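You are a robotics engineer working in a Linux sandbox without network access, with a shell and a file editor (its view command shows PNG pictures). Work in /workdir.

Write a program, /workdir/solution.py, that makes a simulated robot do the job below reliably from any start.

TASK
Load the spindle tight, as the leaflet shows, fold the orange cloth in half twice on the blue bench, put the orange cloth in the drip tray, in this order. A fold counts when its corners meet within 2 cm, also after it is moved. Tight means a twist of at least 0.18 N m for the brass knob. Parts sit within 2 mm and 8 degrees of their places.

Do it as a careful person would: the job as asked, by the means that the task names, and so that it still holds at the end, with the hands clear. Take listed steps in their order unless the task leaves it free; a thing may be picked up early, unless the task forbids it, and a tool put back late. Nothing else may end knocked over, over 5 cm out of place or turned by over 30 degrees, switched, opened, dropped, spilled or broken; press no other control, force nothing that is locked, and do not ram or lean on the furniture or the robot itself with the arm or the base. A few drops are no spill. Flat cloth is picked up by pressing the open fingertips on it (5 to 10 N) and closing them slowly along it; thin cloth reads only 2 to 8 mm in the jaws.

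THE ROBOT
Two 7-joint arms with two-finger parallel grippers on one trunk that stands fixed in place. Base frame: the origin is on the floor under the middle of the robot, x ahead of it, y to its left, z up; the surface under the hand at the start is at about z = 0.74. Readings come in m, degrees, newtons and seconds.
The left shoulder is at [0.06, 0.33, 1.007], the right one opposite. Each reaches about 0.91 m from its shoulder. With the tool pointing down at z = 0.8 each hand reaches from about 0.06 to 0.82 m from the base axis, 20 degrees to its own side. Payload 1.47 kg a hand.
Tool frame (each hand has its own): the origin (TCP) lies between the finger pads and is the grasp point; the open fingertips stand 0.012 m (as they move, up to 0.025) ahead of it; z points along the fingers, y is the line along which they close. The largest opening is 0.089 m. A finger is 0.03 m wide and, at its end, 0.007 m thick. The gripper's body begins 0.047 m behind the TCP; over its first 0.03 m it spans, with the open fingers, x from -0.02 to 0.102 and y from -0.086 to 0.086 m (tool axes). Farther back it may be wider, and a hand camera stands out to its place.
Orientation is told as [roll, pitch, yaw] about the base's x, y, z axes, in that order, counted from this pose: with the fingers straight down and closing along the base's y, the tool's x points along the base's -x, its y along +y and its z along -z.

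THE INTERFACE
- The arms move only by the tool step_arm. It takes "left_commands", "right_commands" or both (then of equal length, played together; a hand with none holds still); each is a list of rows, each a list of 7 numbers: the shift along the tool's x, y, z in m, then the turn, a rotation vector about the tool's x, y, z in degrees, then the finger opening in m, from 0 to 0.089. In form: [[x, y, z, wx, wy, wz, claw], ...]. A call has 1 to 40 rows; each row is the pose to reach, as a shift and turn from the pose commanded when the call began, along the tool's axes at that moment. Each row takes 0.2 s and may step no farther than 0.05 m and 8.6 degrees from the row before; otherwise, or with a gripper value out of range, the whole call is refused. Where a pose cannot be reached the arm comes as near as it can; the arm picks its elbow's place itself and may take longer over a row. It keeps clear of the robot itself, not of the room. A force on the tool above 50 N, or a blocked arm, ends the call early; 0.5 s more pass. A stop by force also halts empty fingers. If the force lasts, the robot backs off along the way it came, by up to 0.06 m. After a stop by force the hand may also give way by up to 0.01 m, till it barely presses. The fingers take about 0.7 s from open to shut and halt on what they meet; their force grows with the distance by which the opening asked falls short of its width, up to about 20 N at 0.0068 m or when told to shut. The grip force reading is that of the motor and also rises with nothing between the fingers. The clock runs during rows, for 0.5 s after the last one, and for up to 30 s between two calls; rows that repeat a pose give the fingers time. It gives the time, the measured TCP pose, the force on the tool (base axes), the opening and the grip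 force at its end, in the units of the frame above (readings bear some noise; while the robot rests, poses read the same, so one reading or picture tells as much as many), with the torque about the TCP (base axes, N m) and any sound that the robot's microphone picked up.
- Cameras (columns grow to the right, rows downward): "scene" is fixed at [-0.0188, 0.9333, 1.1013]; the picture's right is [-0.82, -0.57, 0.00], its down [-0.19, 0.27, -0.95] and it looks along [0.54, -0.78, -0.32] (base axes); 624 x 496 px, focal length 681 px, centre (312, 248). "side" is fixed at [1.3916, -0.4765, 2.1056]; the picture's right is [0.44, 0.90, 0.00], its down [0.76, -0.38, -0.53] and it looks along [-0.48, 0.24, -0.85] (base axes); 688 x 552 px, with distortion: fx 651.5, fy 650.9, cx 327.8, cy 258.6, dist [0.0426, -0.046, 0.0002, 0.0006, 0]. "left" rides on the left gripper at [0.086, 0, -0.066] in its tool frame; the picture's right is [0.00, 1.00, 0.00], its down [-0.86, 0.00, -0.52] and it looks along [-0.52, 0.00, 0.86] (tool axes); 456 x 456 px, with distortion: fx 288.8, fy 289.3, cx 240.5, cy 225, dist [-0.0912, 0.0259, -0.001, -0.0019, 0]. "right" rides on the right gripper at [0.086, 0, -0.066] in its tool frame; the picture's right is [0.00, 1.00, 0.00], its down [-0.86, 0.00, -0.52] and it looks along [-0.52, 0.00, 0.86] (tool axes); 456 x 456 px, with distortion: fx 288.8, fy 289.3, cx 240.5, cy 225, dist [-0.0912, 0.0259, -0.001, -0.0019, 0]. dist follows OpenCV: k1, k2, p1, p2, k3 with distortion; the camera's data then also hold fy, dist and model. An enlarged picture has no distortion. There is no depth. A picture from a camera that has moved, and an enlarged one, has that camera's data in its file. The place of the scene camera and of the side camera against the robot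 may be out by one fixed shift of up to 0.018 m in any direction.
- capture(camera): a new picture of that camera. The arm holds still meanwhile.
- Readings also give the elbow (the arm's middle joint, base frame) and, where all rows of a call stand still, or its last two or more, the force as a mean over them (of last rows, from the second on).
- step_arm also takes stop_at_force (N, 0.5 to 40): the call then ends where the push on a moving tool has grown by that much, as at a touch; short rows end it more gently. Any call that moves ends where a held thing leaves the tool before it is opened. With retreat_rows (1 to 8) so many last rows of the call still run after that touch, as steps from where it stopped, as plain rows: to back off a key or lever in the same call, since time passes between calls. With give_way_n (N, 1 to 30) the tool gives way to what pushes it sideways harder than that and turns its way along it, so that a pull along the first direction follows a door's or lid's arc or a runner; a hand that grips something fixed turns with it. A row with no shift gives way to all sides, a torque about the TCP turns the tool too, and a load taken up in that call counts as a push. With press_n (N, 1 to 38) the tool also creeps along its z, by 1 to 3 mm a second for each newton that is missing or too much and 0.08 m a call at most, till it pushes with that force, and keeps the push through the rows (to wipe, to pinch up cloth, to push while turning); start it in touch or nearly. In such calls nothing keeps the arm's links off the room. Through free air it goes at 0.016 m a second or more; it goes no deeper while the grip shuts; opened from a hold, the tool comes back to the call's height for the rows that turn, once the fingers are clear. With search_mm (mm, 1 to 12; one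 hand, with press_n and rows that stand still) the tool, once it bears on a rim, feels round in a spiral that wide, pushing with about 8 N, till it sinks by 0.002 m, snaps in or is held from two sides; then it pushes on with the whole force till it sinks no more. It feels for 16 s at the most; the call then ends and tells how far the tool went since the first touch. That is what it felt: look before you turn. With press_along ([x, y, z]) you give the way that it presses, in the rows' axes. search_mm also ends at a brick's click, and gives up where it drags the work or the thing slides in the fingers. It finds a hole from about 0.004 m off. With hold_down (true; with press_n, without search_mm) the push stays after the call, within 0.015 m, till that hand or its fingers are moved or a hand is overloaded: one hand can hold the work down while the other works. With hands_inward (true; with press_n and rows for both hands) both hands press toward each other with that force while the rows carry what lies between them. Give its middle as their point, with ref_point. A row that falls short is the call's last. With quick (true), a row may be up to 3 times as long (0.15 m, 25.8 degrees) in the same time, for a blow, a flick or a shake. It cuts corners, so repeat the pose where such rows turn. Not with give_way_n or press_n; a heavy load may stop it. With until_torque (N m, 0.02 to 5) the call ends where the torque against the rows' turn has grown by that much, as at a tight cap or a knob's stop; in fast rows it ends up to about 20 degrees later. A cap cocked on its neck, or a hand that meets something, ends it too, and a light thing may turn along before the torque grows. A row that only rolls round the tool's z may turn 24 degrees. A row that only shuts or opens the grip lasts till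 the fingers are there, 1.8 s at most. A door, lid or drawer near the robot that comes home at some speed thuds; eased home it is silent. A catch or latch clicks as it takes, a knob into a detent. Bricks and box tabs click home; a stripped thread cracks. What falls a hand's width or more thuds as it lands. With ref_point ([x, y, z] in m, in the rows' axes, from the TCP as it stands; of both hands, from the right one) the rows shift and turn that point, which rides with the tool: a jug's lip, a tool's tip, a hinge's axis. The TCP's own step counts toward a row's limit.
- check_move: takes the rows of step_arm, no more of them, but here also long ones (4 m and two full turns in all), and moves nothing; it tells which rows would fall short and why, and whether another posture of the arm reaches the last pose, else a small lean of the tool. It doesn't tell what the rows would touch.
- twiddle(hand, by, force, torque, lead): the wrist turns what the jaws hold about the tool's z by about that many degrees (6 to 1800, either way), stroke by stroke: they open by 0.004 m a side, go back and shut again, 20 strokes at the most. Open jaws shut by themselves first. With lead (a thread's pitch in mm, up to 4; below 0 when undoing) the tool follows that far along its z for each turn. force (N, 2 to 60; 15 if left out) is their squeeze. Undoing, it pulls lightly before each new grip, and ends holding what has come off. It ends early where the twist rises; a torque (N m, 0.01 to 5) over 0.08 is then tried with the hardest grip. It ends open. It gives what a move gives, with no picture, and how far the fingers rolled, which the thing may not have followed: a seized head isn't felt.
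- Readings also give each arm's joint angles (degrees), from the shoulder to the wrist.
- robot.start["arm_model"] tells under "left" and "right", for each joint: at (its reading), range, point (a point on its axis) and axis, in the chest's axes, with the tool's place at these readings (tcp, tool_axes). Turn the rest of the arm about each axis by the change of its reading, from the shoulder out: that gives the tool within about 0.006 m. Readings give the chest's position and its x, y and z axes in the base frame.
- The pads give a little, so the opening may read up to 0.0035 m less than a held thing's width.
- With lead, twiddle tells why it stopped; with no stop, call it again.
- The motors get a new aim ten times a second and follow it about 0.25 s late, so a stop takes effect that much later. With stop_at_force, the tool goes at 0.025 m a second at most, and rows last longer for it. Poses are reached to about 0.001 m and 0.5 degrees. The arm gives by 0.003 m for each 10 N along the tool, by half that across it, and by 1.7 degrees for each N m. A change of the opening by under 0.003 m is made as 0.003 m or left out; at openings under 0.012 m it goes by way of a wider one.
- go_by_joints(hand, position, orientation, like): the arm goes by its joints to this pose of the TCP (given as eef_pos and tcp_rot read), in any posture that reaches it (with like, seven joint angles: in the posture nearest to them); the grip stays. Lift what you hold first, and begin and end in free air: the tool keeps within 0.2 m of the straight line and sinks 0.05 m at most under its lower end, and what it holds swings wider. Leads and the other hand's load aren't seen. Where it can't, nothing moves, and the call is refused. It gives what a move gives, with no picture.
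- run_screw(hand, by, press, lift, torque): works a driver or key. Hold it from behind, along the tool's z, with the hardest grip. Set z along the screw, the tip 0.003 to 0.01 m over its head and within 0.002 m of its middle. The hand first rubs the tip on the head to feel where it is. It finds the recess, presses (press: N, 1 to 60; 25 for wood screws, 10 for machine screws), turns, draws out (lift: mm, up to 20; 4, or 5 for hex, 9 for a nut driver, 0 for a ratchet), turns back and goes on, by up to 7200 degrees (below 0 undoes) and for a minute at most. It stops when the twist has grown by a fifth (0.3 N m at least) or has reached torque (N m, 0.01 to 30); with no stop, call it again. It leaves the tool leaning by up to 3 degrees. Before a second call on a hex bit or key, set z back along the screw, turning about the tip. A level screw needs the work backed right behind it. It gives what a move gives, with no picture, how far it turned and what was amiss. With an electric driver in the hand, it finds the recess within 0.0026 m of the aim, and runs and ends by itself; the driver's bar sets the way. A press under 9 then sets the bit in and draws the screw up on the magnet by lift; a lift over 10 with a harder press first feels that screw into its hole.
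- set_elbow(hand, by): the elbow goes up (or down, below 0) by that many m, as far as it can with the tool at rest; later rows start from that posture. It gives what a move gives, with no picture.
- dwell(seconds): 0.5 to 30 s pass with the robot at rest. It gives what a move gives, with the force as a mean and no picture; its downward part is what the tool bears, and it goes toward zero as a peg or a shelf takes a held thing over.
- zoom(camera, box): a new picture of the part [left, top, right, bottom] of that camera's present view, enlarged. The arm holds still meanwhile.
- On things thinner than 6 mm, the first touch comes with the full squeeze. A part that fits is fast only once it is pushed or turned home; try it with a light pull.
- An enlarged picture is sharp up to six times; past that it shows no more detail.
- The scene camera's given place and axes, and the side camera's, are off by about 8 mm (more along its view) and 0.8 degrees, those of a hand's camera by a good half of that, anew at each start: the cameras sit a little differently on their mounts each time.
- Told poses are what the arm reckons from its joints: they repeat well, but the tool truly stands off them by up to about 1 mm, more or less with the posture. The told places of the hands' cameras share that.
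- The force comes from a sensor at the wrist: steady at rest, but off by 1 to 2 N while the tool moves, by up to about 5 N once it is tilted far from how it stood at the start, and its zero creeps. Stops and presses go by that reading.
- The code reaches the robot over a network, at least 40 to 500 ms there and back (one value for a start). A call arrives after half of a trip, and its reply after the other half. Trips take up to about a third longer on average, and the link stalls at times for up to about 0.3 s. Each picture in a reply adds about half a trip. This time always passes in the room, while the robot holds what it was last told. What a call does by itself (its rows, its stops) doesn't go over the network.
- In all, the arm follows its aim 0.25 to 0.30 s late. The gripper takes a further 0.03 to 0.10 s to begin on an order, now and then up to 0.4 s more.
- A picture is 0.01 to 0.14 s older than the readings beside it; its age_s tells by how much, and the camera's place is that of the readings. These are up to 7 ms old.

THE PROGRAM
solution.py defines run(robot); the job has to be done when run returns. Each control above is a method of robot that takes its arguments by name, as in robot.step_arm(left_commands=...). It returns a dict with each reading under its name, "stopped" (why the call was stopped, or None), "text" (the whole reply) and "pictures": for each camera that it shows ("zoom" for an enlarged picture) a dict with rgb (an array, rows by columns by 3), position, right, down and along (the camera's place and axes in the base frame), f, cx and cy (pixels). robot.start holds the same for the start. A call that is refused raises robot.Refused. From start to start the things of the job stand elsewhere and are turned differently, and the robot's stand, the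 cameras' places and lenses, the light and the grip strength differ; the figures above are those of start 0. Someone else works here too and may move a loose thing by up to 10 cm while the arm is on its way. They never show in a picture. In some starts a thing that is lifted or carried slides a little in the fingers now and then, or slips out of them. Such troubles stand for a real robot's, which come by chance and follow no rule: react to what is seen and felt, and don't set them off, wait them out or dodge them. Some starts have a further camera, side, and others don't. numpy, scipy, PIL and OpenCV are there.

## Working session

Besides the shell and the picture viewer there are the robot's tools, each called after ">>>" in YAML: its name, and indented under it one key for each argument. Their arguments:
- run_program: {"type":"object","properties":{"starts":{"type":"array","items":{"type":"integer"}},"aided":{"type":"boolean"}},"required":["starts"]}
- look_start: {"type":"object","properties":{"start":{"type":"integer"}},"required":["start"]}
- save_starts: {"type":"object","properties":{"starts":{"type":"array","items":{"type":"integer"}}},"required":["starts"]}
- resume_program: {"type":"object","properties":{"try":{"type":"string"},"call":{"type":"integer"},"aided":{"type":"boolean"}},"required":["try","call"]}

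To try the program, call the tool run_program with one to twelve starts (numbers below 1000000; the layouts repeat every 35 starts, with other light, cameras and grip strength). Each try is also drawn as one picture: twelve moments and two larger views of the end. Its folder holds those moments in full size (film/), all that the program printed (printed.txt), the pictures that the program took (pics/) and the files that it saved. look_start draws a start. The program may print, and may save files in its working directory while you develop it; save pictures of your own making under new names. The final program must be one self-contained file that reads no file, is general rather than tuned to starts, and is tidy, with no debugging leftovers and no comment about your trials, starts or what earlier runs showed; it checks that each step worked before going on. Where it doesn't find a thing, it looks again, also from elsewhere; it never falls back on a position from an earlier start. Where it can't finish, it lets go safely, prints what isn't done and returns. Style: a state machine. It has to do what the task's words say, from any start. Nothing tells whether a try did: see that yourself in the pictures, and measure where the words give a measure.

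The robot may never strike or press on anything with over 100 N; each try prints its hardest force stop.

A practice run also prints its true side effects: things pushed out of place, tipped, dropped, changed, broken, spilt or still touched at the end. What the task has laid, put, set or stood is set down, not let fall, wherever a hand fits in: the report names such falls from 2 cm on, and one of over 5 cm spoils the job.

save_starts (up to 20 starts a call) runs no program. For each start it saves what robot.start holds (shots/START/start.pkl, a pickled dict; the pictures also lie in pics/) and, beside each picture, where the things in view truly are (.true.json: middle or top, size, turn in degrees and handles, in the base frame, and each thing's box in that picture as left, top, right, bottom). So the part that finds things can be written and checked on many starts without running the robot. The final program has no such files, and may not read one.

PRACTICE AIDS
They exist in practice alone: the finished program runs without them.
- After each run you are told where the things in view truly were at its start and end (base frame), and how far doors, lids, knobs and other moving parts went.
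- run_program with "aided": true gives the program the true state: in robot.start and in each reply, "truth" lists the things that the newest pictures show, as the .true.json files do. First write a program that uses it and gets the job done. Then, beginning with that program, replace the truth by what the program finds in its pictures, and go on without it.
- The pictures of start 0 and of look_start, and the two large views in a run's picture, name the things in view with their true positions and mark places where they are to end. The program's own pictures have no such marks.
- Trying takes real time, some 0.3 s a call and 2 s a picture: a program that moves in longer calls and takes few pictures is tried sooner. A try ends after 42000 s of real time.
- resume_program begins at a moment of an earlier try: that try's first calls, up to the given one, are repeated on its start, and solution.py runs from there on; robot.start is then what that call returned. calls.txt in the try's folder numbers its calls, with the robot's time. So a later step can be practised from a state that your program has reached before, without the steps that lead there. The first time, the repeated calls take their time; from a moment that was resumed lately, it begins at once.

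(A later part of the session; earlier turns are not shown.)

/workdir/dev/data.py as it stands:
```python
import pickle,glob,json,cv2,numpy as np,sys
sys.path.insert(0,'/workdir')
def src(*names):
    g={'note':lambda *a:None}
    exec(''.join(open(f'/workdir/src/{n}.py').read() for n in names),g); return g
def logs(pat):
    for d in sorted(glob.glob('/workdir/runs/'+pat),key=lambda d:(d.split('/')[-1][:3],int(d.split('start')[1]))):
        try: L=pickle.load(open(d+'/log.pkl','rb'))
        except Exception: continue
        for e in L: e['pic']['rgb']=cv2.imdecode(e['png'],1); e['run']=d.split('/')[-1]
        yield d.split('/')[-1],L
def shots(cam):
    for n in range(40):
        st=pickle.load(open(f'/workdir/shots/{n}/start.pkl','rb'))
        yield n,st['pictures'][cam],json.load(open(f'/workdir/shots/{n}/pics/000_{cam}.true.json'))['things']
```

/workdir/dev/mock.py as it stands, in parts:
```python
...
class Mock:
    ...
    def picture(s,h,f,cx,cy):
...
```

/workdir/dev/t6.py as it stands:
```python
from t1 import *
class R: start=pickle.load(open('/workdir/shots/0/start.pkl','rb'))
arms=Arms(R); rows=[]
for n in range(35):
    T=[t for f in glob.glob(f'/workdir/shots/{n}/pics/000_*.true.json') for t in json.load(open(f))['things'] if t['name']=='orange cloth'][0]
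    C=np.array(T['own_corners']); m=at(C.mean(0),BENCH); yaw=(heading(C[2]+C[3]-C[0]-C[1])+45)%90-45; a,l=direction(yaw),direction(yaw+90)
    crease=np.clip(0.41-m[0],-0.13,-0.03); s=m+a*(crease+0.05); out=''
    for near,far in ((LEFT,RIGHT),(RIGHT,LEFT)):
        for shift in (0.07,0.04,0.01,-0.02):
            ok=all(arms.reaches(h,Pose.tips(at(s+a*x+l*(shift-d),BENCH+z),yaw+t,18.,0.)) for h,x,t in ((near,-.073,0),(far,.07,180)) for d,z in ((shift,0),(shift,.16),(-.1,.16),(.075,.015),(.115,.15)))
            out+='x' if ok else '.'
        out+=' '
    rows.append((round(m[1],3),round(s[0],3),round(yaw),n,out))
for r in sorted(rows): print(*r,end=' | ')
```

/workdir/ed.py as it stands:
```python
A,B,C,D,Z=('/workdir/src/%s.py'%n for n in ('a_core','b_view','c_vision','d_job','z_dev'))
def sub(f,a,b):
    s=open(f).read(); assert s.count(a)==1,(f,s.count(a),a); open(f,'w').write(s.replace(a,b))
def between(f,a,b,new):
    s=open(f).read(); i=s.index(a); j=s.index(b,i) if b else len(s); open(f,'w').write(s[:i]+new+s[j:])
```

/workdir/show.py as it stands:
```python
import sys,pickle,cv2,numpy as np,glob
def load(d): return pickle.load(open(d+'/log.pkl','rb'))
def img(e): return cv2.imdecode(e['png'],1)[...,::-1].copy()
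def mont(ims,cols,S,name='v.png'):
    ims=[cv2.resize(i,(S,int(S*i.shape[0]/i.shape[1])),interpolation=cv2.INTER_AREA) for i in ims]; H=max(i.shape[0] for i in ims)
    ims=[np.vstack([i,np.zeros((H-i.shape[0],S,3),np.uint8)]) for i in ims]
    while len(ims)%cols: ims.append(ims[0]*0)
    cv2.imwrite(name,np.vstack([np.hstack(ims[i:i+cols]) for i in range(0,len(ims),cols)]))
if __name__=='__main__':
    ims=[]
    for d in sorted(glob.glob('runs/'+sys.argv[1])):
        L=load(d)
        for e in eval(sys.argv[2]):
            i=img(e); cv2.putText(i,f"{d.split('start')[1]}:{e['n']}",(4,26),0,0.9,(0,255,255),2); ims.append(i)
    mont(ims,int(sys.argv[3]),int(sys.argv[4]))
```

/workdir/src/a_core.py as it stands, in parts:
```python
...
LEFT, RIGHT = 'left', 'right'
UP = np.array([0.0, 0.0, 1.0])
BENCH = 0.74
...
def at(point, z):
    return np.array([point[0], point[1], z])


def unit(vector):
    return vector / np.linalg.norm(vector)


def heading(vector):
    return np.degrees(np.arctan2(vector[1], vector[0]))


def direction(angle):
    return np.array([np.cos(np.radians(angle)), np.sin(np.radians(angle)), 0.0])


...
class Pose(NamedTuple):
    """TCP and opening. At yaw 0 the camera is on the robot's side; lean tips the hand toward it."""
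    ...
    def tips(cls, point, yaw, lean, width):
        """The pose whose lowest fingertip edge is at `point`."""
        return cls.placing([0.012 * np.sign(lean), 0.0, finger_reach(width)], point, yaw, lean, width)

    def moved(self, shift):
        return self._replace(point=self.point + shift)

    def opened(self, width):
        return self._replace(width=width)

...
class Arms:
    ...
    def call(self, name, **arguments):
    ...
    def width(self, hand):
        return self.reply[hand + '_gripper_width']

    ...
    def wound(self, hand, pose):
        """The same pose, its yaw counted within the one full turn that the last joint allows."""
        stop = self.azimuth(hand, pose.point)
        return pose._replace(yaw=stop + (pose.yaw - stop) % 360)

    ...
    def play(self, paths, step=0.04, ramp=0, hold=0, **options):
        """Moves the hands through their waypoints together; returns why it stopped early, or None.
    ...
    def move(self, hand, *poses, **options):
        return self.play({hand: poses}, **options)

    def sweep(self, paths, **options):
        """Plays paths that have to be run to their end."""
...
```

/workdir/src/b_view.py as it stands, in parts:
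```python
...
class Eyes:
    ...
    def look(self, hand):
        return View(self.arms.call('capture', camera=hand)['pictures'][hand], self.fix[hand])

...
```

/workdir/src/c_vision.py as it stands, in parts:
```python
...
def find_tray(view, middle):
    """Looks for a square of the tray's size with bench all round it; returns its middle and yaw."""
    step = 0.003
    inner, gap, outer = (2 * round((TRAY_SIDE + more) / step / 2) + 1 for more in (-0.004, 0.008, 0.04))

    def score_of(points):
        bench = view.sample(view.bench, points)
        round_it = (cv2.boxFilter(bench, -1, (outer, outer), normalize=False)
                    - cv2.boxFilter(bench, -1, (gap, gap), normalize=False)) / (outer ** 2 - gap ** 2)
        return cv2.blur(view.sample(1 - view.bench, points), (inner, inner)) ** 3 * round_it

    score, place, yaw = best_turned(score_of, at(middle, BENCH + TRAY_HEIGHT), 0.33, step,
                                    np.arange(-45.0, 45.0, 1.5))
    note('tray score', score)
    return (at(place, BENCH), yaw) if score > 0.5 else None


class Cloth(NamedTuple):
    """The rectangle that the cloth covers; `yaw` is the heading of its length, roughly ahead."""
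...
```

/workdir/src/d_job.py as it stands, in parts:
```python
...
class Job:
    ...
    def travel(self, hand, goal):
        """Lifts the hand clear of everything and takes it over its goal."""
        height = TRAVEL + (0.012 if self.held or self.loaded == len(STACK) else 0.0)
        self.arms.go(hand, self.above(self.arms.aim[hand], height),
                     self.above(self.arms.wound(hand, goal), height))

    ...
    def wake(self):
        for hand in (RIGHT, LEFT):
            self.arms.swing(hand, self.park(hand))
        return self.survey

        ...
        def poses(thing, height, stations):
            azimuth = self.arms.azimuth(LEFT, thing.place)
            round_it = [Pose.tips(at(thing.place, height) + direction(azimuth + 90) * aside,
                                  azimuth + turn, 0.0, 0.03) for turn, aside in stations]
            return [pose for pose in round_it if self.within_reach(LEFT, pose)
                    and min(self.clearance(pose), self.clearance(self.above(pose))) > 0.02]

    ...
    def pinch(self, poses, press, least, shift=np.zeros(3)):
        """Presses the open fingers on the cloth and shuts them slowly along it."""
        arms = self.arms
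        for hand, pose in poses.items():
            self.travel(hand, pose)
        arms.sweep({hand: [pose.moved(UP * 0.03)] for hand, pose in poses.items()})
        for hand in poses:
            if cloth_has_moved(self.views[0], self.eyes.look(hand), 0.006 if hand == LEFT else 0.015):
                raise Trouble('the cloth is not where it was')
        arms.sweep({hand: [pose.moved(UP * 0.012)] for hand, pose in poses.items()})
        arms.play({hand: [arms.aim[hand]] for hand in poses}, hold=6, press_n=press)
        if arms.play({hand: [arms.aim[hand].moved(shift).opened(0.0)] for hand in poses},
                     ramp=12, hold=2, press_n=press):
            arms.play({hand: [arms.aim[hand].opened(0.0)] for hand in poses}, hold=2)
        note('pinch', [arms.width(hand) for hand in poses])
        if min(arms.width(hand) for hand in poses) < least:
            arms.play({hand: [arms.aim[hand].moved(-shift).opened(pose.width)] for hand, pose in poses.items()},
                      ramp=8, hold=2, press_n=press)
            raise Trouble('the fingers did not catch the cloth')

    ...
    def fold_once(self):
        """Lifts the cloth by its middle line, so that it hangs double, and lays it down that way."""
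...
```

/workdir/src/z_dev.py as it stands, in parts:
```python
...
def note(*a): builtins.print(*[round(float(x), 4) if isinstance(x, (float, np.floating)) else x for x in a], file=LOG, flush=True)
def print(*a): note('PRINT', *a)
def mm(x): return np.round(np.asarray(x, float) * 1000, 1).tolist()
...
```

```bash
cd /workdir && python3 - <<'E'
from ed import *
sub(C,"    note('tray score', score)\n","")
sub(C,"if score > 0.5 else None\n\n\nclass","if score > 0.65 else None\n\n\nclass")
sub(D,"""        for hand, pose in poses.items():
            self.travel(hand, pose)
""","""        for hand in sorted(poses):
            self.travel(hand, poses[hand])
""")
E
for d in runs/03[46]_*; do echo "## $d"; grep -E "^pinch|^cloth|^plan" $d/dbg.txt | head -9 | sed 's/own.*near/near/; s/cloth //' | tr '\n' ';' | cut -c1-520; echo; done
```

```text
## runs/034_start0

## runs/034_start1
[ 0.43  -0.146] yaw -7 size [299.9, 294.1] near 289 far 415;[ 0.429 -0.146] yaw -7 size [299.8, 294.2] near 289 far 415;pinch [0.0023, 0.0023];[ 0.456 -0.149] yaw -8 size [151.0, 299.8] near 7 far 298;pinch [0.004, 0.0023];[ 0.457 -0.153] yaw -8 size [149.3, 288.1] near 11 far 288;pinch [0.0036, 0.0112];[ 0.461 -0.126] yaw -12 size [168.5, 168.0] near 43 far 111;pinch [0.0023];

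## runs/034_start2
[ 0.573 -0.086] yaw 2 size [297.5, 294.9] near 289 far 415;[ 0.573 -0.085] yaw 0 size [300.0, 294.0] near 289 far 415;pinch [0.0029, 0.0035];[ 0.491 -0.085] yaw 0 size [150.6, 298.6] near 6 far 299;pinch [0.0051, 0.0045];[ 0.496 -0.063] yaw -1 size [149.3, 153.9] near 10 far 14;pinch [0.0058];[ 0.615 -0.344] yaw 0 size [144.0, 144.0] near 7 far 10;

## runs/034_start3

## runs/034_start4

## runs/034_start5
[0.505 0.007] yaw 8 size [299.4, 293.0] near 289 far 415;[0.504 0.008] yaw 8 size [299.2, 293.5] near 289 far 415;pinch [0.0023, 0.0023];[ 0.46  -0.001] yaw 6 size [149.7, 299.6] near 7 far 298;pinch [0.0042, 0.0023];[ 0.461 -0.003] yaw 5 size [148.2, 284.9] near 7 far 281;pinch [0.0042, 0.0034];[0.464 0.123] yaw -42 size [168.6, 114.8] near 25 far 34;[0.461 0.123] yaw -39 size [168.3, 118.1] near 25 far 34;

## runs/036_start0
[ 0.456 -0.135] yaw -4 size [298.0, 292.9] near 288 far 415;pinch [0.0036, 0.0036];[ 0.456 -0.137] yaw -5 size [148.5, 298.5] near 7 far 297;plan ['left', 'right'] 0.0 6;pinch [0.0041, 0.0024];[ 0.456 -0.135] yaw -5 size [148.1, 292.7] near 9 far 293;plan ['left', 'right'] 0.0 6;pinch [0.0041, 0.0024];[ 0.455 -0.137] yaw -4 size [148.0, 296.2] near 15 far 297;

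## runs/036_start13
[0.549 0.045] yaw -15 size [299.9, 293.7] near 289 far 415;[0.549 0.046] yaw -15 size [300.0, 294.0] near 289 far 415;pinch [0.0026, 0.0026];[0.464 0.067] yaw -15 size [149.6, 299.3] near 6 far 298;plan ['right', 'left'] 0.0 6;[0.463 0.067] yaw -15 size [149.2, 298.0] near 6 far 298;plan ['right', 'left'] 0.0 6;[0.463 0.067] yaw -15 size [149.0, 298.0] near 6 far 298;plan ['right', 'left'] 0.0 6;

## runs/036_start3
[ 0.488 -0.131] yaw 3 size [300.2, 294.1] near 288 far 415;pinch [0.0024, 0.0024];[ 0.462 -0.133] yaw 3 size [150.0, 299.2] near 8 far 298;plan ['left', 'right'] 0.0 6;pinch [0.0036, 0.0052];[ 0.46  -0.109] yaw 3 size [151.3, 152.6] near 12 far 15;[ 0.46  -0.108] yaw 3 size [150.2, 151.4] near 12 far 15;[ 0.46  -0.108] yaw 5 size [149.5, 152.7] near 12 far 15;[ 0.46  -0.108] yaw 4 size [149.4, 151.4] near 12 far 15;

## runs/036_start4
[ 0.38  -0.179] yaw 2 size [298.0, 293.9] near 288 far 415;[ 0.379 -0.18 ] yaw 2 size [298.3, 293.2] near 288 far 415;pinch [0.0023, 0.0023];[ 0.403 -0.176] yaw 5 size [149.9, 299.2] near 7 far 298;plan ['left', 'right'] 0.0 6;pinch [0.0036, 0.0052];[ 0.404 -0.152] yaw 5 size [150.7, 153.1] near 9 far 14;pinch [0.0065];[ 0.441 -0.552] yaw 18 size [149.0, 150.5] near 7 far 9;

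## runs/036_start5
[0.505 0.007] yaw 9 size [298.4, 293.4] near 289 far 415;[0.505 0.008] yaw 8 size [299.6, 293.8] near 289 far 415;pinch [0.0023, 0.0023];[0.459 0.003] yaw 8 size [149.5, 299.1] near 7 far 299;plan ['left', 'right'] 0.06 6;pinch [0.0034, 0.0061];[ 0.465 -0.031] yaw 7 size [152.9, 153.1] near 11 far 16;pinch [0.0057];[ 0.491 -0.326] yaw 9 size [150.9, 150.7] near 6 far 10;

## runs/036_start6
[ 0.422 -0.07 ] yaw -6 size [300.1, 294.3] near 288 far 415;pinch [0.0036, 0.0027];[ 0.446 -0.072] yaw -5 size [150.7, 299.5] near 6 far 298;plan ['left', 'right'] 0.0 6;pinch [0.004, 0.0053];[ 0.449 -0.048] yaw -6 size [151.6, 153.2] near 10 far 15;pinch [0.0063];[ 0.508 -0.363] yaw 2 size [147.6, 146.1] near 6 far 9;
```

```bash
cd /workdir/dev && cat > t10.py <<'E'
from t1 import *
for pat in sys.argv[1:]:
  for name,L in logs(pat):
    for e in L:
        if e.get('tag')=='cloth' and e['cloth'] and abs(e['cloth'][2]-.15)<.01 and e['cloth'][3]>.25:
            c=Cloth(*e['cloth']); T=[t for t in e['truth'] if t['name']=='orange cloth']
            if not T: continue
            C=np.array(T[0]['own_corners']); P=(C-c.middle)@np.array([c.ahead,c.left,UP]).T*1000; P[:,0]-=c.length*500
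            print(name,e['n'],P.round(1).tolist()); break
print(T[0])
E
python3 t10.py '03[456]*'; grep -h "^\[(" ../runs/035*/dbg.txt
```

```text
034_start1 254 [[-7.8, 150.5, 1.0], [-5.9, -146.9, 1.0], [-4.8, -147.8, 3.0], [-6.8, 143.6, 3.0]]
034_start2 236 [[-5.0, 151.3, 1.0], [-5.6, -147.7, 1.0], [-3.6, -146.7, 2.0], [-5.0, 145.3, 3.0]]
034_start5 273 [[-5.8, 151.1, 1.0], [-4.8, -146.4, 1.0], [-5.9, -147.3, 2.0], [-5.5, 144.0, 3.0]]
035_start0 61 [[-4.7, 149.8, 1.0], [-4.7, -148.8, 1.0], [-2.8, -145.7, 2.0], [-5.4, 144.7, 3.0]]
035_start1 79 [[-10.9, 152.1, 1.0], [-6.7, -145.7, 1.0], [-3.6, -146.3, 3.0], [-6.9, 144.6, 3.0]]
035_start2 63 [[-4.9, 152.1, 1.0], [-5.8, -147.1, 1.0], [-4.8, -146.2, 3.0], [-4.2, 145.1, 3.0]]
035_start6 118 [[-6.9, 150.6, 1.0], [-5.1, -147.1, 1.0], [-4.2, -146.0, 2.0], [-7.3, 145.5, 3.0]]
035_start30 67 [[-7.6, 150.8, 1.0], [-6.4, -147.5, 1.0], [-4.4, -147.5, 3.0], [-6.8, 144.8, 3.0]]
035_start34 61 [[-0.1, 140.9, 1.0], [-16.4, -155.0, 1.0], [-10.8, -140.6, 3.0], [-30.0, 153.3, 2.0]]
036_start0 275 [[-6.1, 150.5, 1.0], [-3.3, -146.5, 1.0], [-4.3, -146.6, 3.0], [-5.4, 143.6, 3.0]]
036_start3 246 [[-5.9, 150.2, 1.0], [-3.0, -147.4, 1.0], [-2.0, -147.5, 3.0], [-4.4, 143.1, 3.0]]
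036_start4 262 [[-4.8, 151.5, 1.0], [-3.5, -146.6, 1.0], [-2.5, -146.7, 3.0], [-5.3, 144.6, 3.0]]
036_start5 243 [[-6.9, 150.6, 1.0], [-5.6, -148.2, 1.0], [-3.4, -146.5, 2.0], [-6.9, 143.6, 3.0]]
036_start6 285 [[-7.8, 150.0, 1.0], [-6.5, -148.1, 1.0], [-5.5, -148.0, 3.0], [-7.2, 144.0, 3.0]]
036_start13 271 [[-5.5, 149.0, 1.0], [-3.2, -147.9, 1.0], [-3.9, -149.1, 3.0], [-4.9, 143.0, 3.0]]
{'name': 'orange cloth', 'centre': [0.466, 0.066, 0.741], 'corners': [[0.35, -0.057, 0.741], [0.494, -0.095, 0.741], [0.57, 0.192, 0.741], [0.43, 0.229, 0.746]], 'top_z': 0.746, 'own_corners': [[0.57, 0.192, 0.741], [0.494, -0.095, 0.741], [0.493, -0.096, 0.743], [0.569, 0.186, 0.743]], 'lies_open': 0.52}
[(-4, 4.1), (-8, 4.3), (0, 7.2), (-2, 4.3), (-6, 2.4), (-12, 4.8), (-4, 5.3), (2, 0.0), (-6, 2.9), (-2, 4.3)]
[(-4, 4.8), (-8, 5.6), (0, 4.4), (-2, 4.4), (-6, 4.4), (-12, 4.0), (-4, 2.9), (2, 2.3), (-6, 8.1), (-2, 2.9)]
[(-4, 4.8), (-8, 6.7), (0, 4.8), (-2, 4.8), (-6, 5.8), (-12, 3.5), (-4, 2.6), (2, 7.0), (-6, 11.2), (-2, 10.9)]
[(-4, 4.8), (-8, 2.4), (0, 3.3), (-2, 10.3), (-6, 5.3), (-12, 4.4), (-4, 3.5), (2, 5.3), (-6, 3.3), (-2, 7.7)]
[(-4, 4.0), (-8, 4.3), (0, 4.0), (-2, 4.3), (-6, 3.6), (-12, 5.6), (-4, 4.3), (2, 7.9), (-6, 7.6), (-2, 7.6)]
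[(-4, 5.3), (-8, 2.3), (0, 2.3), (-2, 6.1), (-6, 3.6), (-12, 11.1), (-4, 4.0), (2, 4.4), (-6, 4.8), (-2, 4.4)]
```

```bash
cd /workdir && ls runs | sed 's/_start.*//' | uniq -c | awk '{printf "%s:%s ",$2,$1}'; echo; ls runs/020_start0 2>/dev/null; for d in runs/0[012]*; do f=$d/printed.txt; [ -f $d/dbg.txt ] && f=$d/dbg.txt; n=$(grep -ci "pinch" $f 2>/dev/null); [ "$n" -gt 0 ] && echo -n "$(basename $d):$n "; done; ls dbgs | head
```

```text
003:1 004:1 005:1 006:1 007:1 008:1 009:1 010:1 011:4 012:3 013:4 014:4 015:1 016:4 017:4 018:4 019:4 020:6 021:12 022:8 023:1 024:10 025:8 026:1 027:1 028:1 029:1 030:2 031:6 032:8 033:3 034:6 035:6 036:6 
calls.txt
dbg.txt
film
film.png
pics
printed.txt
solution.py
013_start0:1 013_start28:1 013_start6:1 013_start7:1 014_start0:1 014_start2:1 014_start7:3 016_start0:3 016_start2:3 016_start5:3 016_start7:3 017_start0:3 017_start2:3 017_start5:3 017_start7:3 018_start0:5 018_start2:5 018_start5:5 018_start7:5 019_start0:1 019_start2:1 019_start5:1 019_start7:1 020_start0:2 020_start2:2 020_start28:2 020_start5:2 020_start6:2 020_start7:2 021_start0:1 021_start1:1 021_start17:1 021_start19:1 021_start25:1 021_start3:1 021_start30:1 021_start31:1 021_start4:1 021_start6:1 021_start8:1 021_start9:1 022_start0:1 022_start1:1 022_start17:1 022_start3:1 022_start4:1 022_start6:1 022_start8:1 022_start9:1 024_start0:1 024_start1:1 024_start17:1 024_start19:1 024_start25:1 024_start3:1 024_start4:1 024_start6:1 024_start8:1 024_start9:1 025_start1:1 025_start17:1 025_start25:1 025_start30:1 025_start31:1 025_start33:1 025_start34:1 025_start8:1 dbgs
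```

```bash
cd /workdir && for r in 018_start0 018_start2 019_start0 019_start2 020_start0 020_start2; do echo "## $r"; grep -i pinch runs/$r/dbg.txt | cut -c1-230 | head -5; done; grep -n "def START" -A32 runs/018_start0/solution.py | head -50 | cut -c1-190
```

```text
## 018_start0
pinch [(0.0024, 13.0), (0.0024, 19.9)]
    pinched [[79, 143, 1], [70, -136, 1], [83, -122, 2], [80, 136, 3]] 0.775 0.46 spread 279
    pinched [[85, 134, 1], [77, -128, 1], [94, -106, 1], [86, 134, 3]] 0.765 0.46 spread 262
    pinched [[88, 134, 1], [78, -129, 1], [92, -116, 1], [90, 131, 2]] 0.767 0.45 spread 262
    pinched [[92, 133, 1], [85, -127, 1], [96, -115, 1], [93, 133, 3]] 0.768 0.46 spread 260
## 018_start2
pinch [(0.0026, 27.7), (0.0026, 18.3)]
    pinched [[-33, 159, 1], [-7, -125, 1], [-7, -124, 2], [-18, 137, 2]] 0.764 0.46 spread 285
    pinched [[-35, 156, 1], [-15, -127, 1], [-3, -120, 2], [-22, 142, 3]] 0.766 0.47 spread 283
    pinched [[-26, 137, 1], [-11, -121, 1], [-6, -124, 2], [-16, 121, 3]] 0.777 0.44 spread 261
    pinched [[-43, 131, 1], [-10, -127, 1], [-17, -139, 1], [-34, 117, 2]] 0.769 0.46 spread 271
## 019_start0
pinch [(0.0024, 19.5), (0.0029, 14.0)]
## 019_start2
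pinch [(0.0026, 27.8), (0.0026, 26.2)]
## 020_start0
pinch [(0.0024, 13.0), (0.0024, 19.9)]
    pinched [[56, 75, 2], [55, 71, 1], [63, 61, 1], [53, 71, 6]] 0.767 0.25 spread 16
## 020_start2
pinch [(0.0026, 27.7), (0.0026, 27.5)]
    pinched [[-31, 45, 4], [-38, 39, 2], [-34, 25, 1], [-35, 47, 5]] 0.767 0.26 spread 22
```

```bash
cd /workdir && grep -n "pinched" -B22 -A12 runs/018_start0/solution.py | tail -60 | cut -c1-200; cat runs/018_start0/dbg.txt | cut -c1-160 | tail -12
```

```text
125-        for s,z,r in pts:
126-            Q=Rot.from_rotvec(k*np.radians(r)).as_matrix()@R; tr[h].append((tcp(at(e+d*s,floor+z),Q),Q,w))
127-    return b.go(tr,**kw)
128-def close(b,hs,press,n=12,shift=np.zeros(3)):
129-    b.go({h:[(None,None,None)] for h in hs},hold=6,press_n=press)
130-    b.go({h:[(b.cmd[h][0]+shift,None,0.0)] for h in hs},n=n,hold=1,press_n=press)
131-def run(robot):
132-    b=Bot(robot); b.fixed=robot.start['pictures']; W=0.038
133-    try:
134-        home(b); C2,M,ex,ey,yaw=fold1(b); k0=int(M[0]*1000)
135-        for k in range(4):
136-            mode,inset=[('sim',0.010),('seq',0.010),('lift',0.010),('seq',0.018)][(k+k0)%4]; dbg(mode,inset)
137-            E=C2.mean(0)+ey*0.002
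138-            P={L:E-ex*0.138,Rr:E-ex*inset}; O={L:ori(yaw,18),Rr:ori(yaw-180,18)}
139-            b.go({L:[(tcp(at(P[L]+ey*0.13,0.9),O[L]),O[L],W)],Rr:[(tcp(at(P[Rr]-ey*0.13,0.9),O[Rr]),O[Rr],W)]})
140-            b.go({h:[(tcp(at(P[h],0.87),O[h],W),O[h],W)] for h in P})
141-            b.go({h:[(tcp(at(P[h],0.75 if h==L or mode=='sim' else 0.78),O[h],W),O[h],W)] for h in P})
142-            if mode=='sim': close(b,[L,Rr],6)
143-            else:
144-                close(b,[L],6); b.by(L,[0,0,0.015 if mode=='lift' else 0.002],v=0.005); cl(b,'seed',at(E-ex*0.07,0.76),0.3); b.cap(Rr)
145-                b.move(Rr,tcp(at(P[Rr],0.75),O[Rr],W),v=0.01); close(b,[Rr],6)
146-            b.go({h:[(b.cmd[h][0]+Z*0.01,None,0)] for h in P},hold=3); dbg('   w',[(b.last[h+'_gripper_width'],b.last[h+'_grip_force']) for h in P])
147:            cl(b,'pinched',at(E-ex*0.07,0.76),0.3)
148-            b.go({h:[(None,None,0.02)] for h in P}); b.go({h:[(b.cmd[h][0]+Z*0.12,None,None)] for h in P})
149-            S={L:E-ex*0.07+ey*0.105,Rr:E-ex*0.07-ey*0.105}; O={L:ori(yaw+90),Rr:ori(yaw-90)}
150-            b.go({L:[(b.cmd[L][0]+ey*0.14,None,None)],Rr:[(b.cmd[Rr][0]-ey*0.14,None,None)]})
151-            b.go({h:[(at(S[h]+(S[h]-E+ex*0.07)*0.4,0.9),O[h],0.085),(at(S[h],0.80),O[h],0.085),(at(S[h],0.76),O[h],0.085)] for h in S})
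152-            b.go({h:[(None,None,None)] for h in S},hold=5,press_n=4)
153-            b.go({L:[(b.cmd[L][0]+ey*0.025,None,None)],Rr:[(b.cmd[Rr][0]-ey*0.025,None,None)]},v=0.004,press_n=4)
154-            b.go({h:[(b.cmd[h][0]+Z*0.14,None,None)] for h in S}); C2=cl(b,'smoothed',at(E-ex*0.07,0.76),0.35)
155-    except SystemExit: pass
   w [(0.0041, 20.0), (0.0041, 19.8)]
    pinched [[85, 134, 1], [77, -128, 1], [94, -106, 1], [86, 134, 3]] 0.765 0.46 spread 262
    smoothed [[85, 147, 1], [76, -149, 1], [91, -136, 1], [84, 155, 2]] 0.755 0.52 spread 304
sim 0.01
   w [(0.0036, 19.7), (0.0041, 19.2)]
    pinched [[88, 134, 1], [78, -129, 1], [92, -116, 1], [90, 131, 2]] 0.767 0.45 spread 262
    smoothed [[87, 149, 1], [78, -147, 1], [90, -139, 1], [89, 152, 2]] 0.756 0.51 spread 298
seq 0.01
    seed [[77, 147, 1], [67, -145, 1], [79, -137, 2], [77, 151, 2]] 0.757 0.48 spread 296
   w [(0.0041, 20.3), (0.0043, 19.9)]
    pinched [[92, 133, 1], [85, -127, 1], [96, -115, 1], [93, 133, 3]] 0.768 0.46 spread 260
    smoothed [[91, 149, 1], [83, -147, 1], [94, -139, 2], [93, 152, 2]] 0.756 0.52 spread 299
```

```bash
cd /workdir && python3 show.py '036_start0' '[e for e in L if e["state"] in ("inspect_cloth","fold_again")][1:9]' 4 400; ls runs/036_start0/film | head -20
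```

```text
00_0s.png
01_23s.png
02_52s.png
03_89s.png
04_116s.png
05_147s.png
06_182s.png
07_229s.png
08_287s.png
09_491s.png
10_609s.png
11_732s.png
```

View /workdir/v.png

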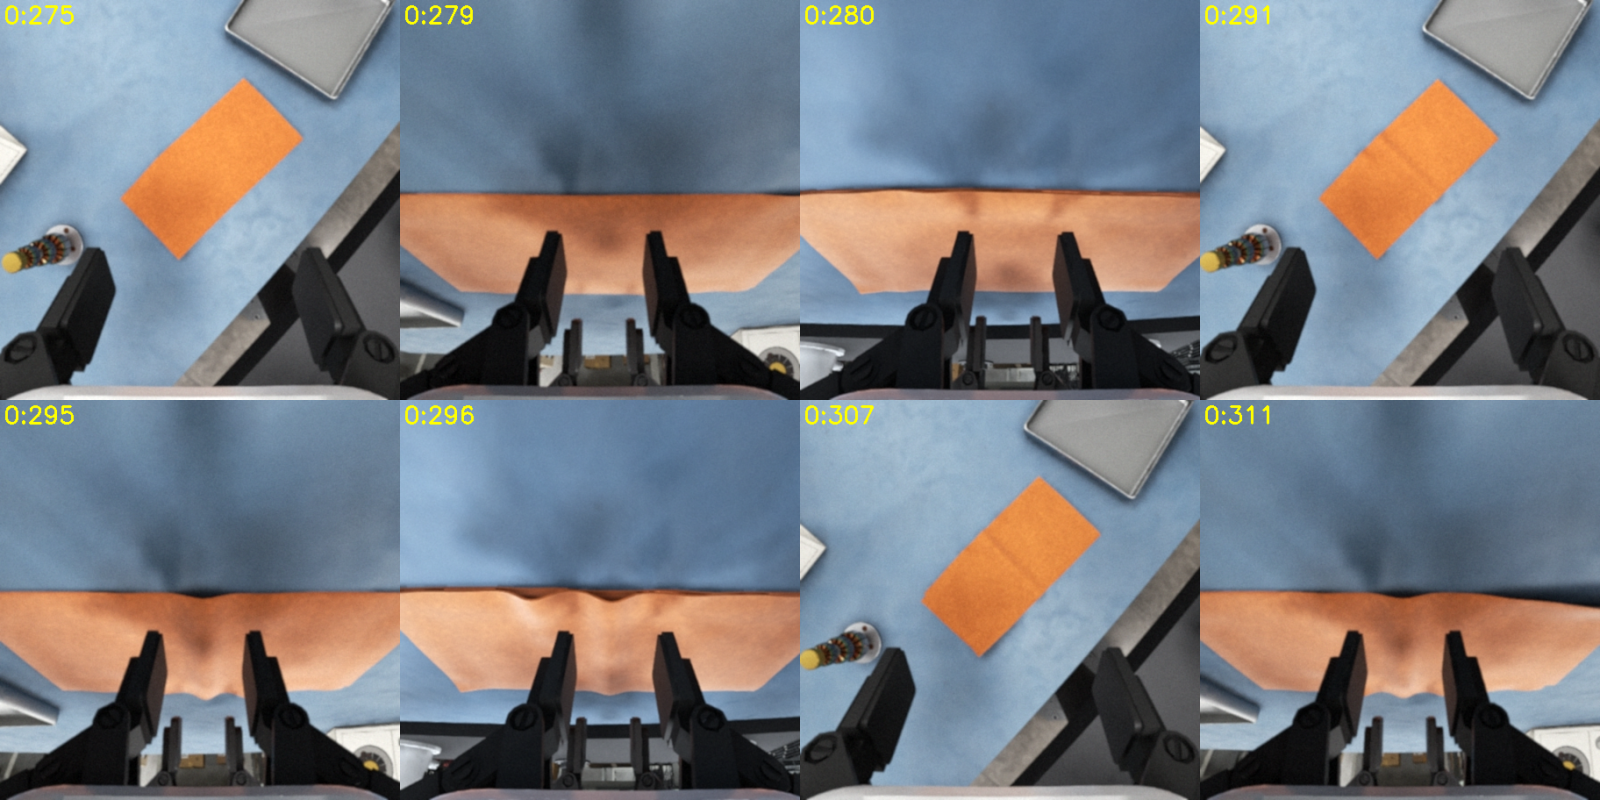

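```bash
cd /workdir && for d in runs/018*; do grep -E "^(sim|seq|lift)|   w " $d/dbg.txt | tr -d '\n' | sed 's/, [0-9.]*)/)/g; s/   w//g'; echo; done; cat > src/s_pinch.py <<'E'
def true_strip(job):
    r = job.arms.call('capture', camera='scene'); T = [t for t in r['truth'] if t['name'] == 'orange cloth']
    if not T: T = [t for t in job.eyes.look(RIGHT).picture['truth'] if t['name'] == 'orange cloth']
    return np.array(T[0]['own_corners'])
def START(job):
    arms = job.arms; job.wake(); job.tight = True; job.loaded = 7
    C = np.array([t for t in arms.robot.start['truth'] if t['name'] == 'orange cloth'][0]['own_corners'])
    yaw = (heading(C[2] + C[3] - C[0] - C[1]) + 45) % 90 - 45
    job.cloth = Cloth(at(C.mean(0), BENCH), yaw, 0.298, 0.294); k0 = int(abs(C.mean(0)[0]) * 4000)
    globals()['cloth_has_moved'] = lambda *a: False; look = job.eyes.look; job.eyes.look = lambda h: None; job.views = [None]
    job.fold_once(); job.eyes.look = look; out = []; C = true_strip(job)
    SETS = dict(base=(18, 1, 5, .04, 0), hard=(18, 1, 10, .04, 0), deep=(18, -8, 10, .04, 0), wide=(18, 0, 6, .06, 0), flat=(0, -5, 10, .04, 0), ridge=(18, -4, 6, .05, 0.04))
    for k, y in enumerate((0, -0.06, 0.06, -0.1, 0.1)):
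        name = list(SETS)[(k0 + k) % 6]; lean, off, press, w, lift = SETS[name]
        order = np.argsort(C[:, 2] + np.arange(4) * 1e-5); a, b = C[np.argsort(C[:, 1])[[0, 1]]].mean(0), C[np.argsort(C[:, 1])[[2, 3]]].mean(0)
        left = unit(at(b - a, 0)); yaw = heading(left) - 90; ahead = direction(yaw); edge = at(C.mean(0), BENCH) + left * y
        far = arms.wound(RIGHT, Pose.tips(edge + ahead * off / 1000, yaw + 180, lean, w)); near = arms.wound(LEFT, Pose.tips(edge - ahead * 0.142, yaw, 18.0, w if not lift else 0.04))
        P = {LEFT: near, RIGHT: far}
        if not k:
            for h in P: job.travel(h, P[h])
        arms.sweep({h: [p.moved(UP * 0.03), p.moved(UP * (0.03 if lift and h == RIGHT else 0.012))] for h, p in P.items()})
        for hands in ([[LEFT], [RIGHT]] if lift else [[LEFT, RIGHT]]):
            if hands == [RIGHT]:
                arms.move(LEFT, arms.aim[LEFT].moved(UP * lift), step=0.01); arms.move(RIGHT, far.moved(UP * 0.012))
            arms.play({h: [arms.aim[h]] for h in hands}, hold=6, press_n=press)
            if arms.play({h: [arms.aim[h].opened(0.0)] for h in hands}, ramp=round(w * 300), hold=2, press_n=press): arms.play({h: [arms.aim[h].opened(0.0)] for h in hands}, hold=2)
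        W = mm([arms.width(h) for h in P]); C2 = true_strip(job); D, D2 = (np.linalg.norm(c[:, None] - c, axis=2) for c in (C, C2))
        low = order[:2]; top = order[2:]
        out.append(f'{name} {W[0]}/{W[1]} {round((D - D2)[low[0], low[1]] * 1000)},{round((D - D2)[top[0], top[1]] * 1000)}')
        if lift: arms.move(LEFT, arms.aim[LEFT].moved(-UP * (lift - 0.003)), step=0.01)
        arms.play({h: [arms.aim[h].opened(p.width)] for h, p in P.items()}, ramp=10, hold=2, press_n=press)
        arms.sweep({h: [p.moved(UP * 0.03)] for h, p in P.items()})
        C = true_strip(job)
    note('RES', ' | '.join(out))
E
./bld a_core b_view c_vision d_job z_dev s_pinch; cd dev; python3 t6.py | sed 's/ [x.]\{4\} [x.]\{4\} //g'
```

```text
lift 0.01 [(0.0043), (0.0031)]seq 0.018 [(0.0041), (0.0041)]sim 0.01 [(0.0036), (0.0041)]seq 0.01 [(0.0041), (0.0043)]
sim 0.01 [(0.0026), (0.0026)]seq 0.01 [(0.0035), (0.0026)]lift 0.01 [(0.0035), (0.0038)]seq 0.018 [(0.0035), (0.0112)]
lift 0.01 [(0.0049), (0.0049)]seq 0.018 [(0.0034), (0.0042)]sim 0.01 [(0.0027), (0.0046)]seq 0.01 [(0.0034), (0.0027)]
seq 0.01 [(0.0034), (0.0027)]lift 0.01 [(0.0042), (0.0027)]seq 0.018 [(0.0042), (0.003)]sim 0.01 [(0.0042), (0.0046)]
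-0.183 0.46 -3 21 | -0.181 0.398 2 4 | -0.147 0.447 -7 1 | -0.146 0.46 2 26 | -0.136 0.46 -5 24 | -0.136 0.46 -3 0 | -0.133 0.46 4 3 | -0.128 0.46 -10 9 | -0.128 0.46 6 8 | -0.128 0.461 -14 18 | -0.126 0.504 3 23 | -0.12 0.46 -7 12 | -0.116 0.434 -13 25 | -0.114 0.52 7 10 | -0.113 0.461 8 15 | -0.102 0.471 3 17 | -0.097 0.438 2 30 | -0.095 0.445 5 28 | -0.092 0.465 0 14 | -0.089 0.481 10 31 | -0.085 0.493 1 2 | -0.079 0.46 5 34 | -0.078 0.46 -1 33 | -0.076 0.439 12 22 | -0.074 0.476 -1 19 | -0.071 0.439 -6 6 | -0.067 0.461 4 7 | -0.066 0.46 -6 32 | -0.063 0.461 10 20 | -0.034 0.46 -8 16 | -0.027 0.46 1 27 | -0.025 0.46 -5 11 | -0.011 0.461 11 29 | 0.007 0.46 8 5 | 0.044 0.471 -14 13 | 
```

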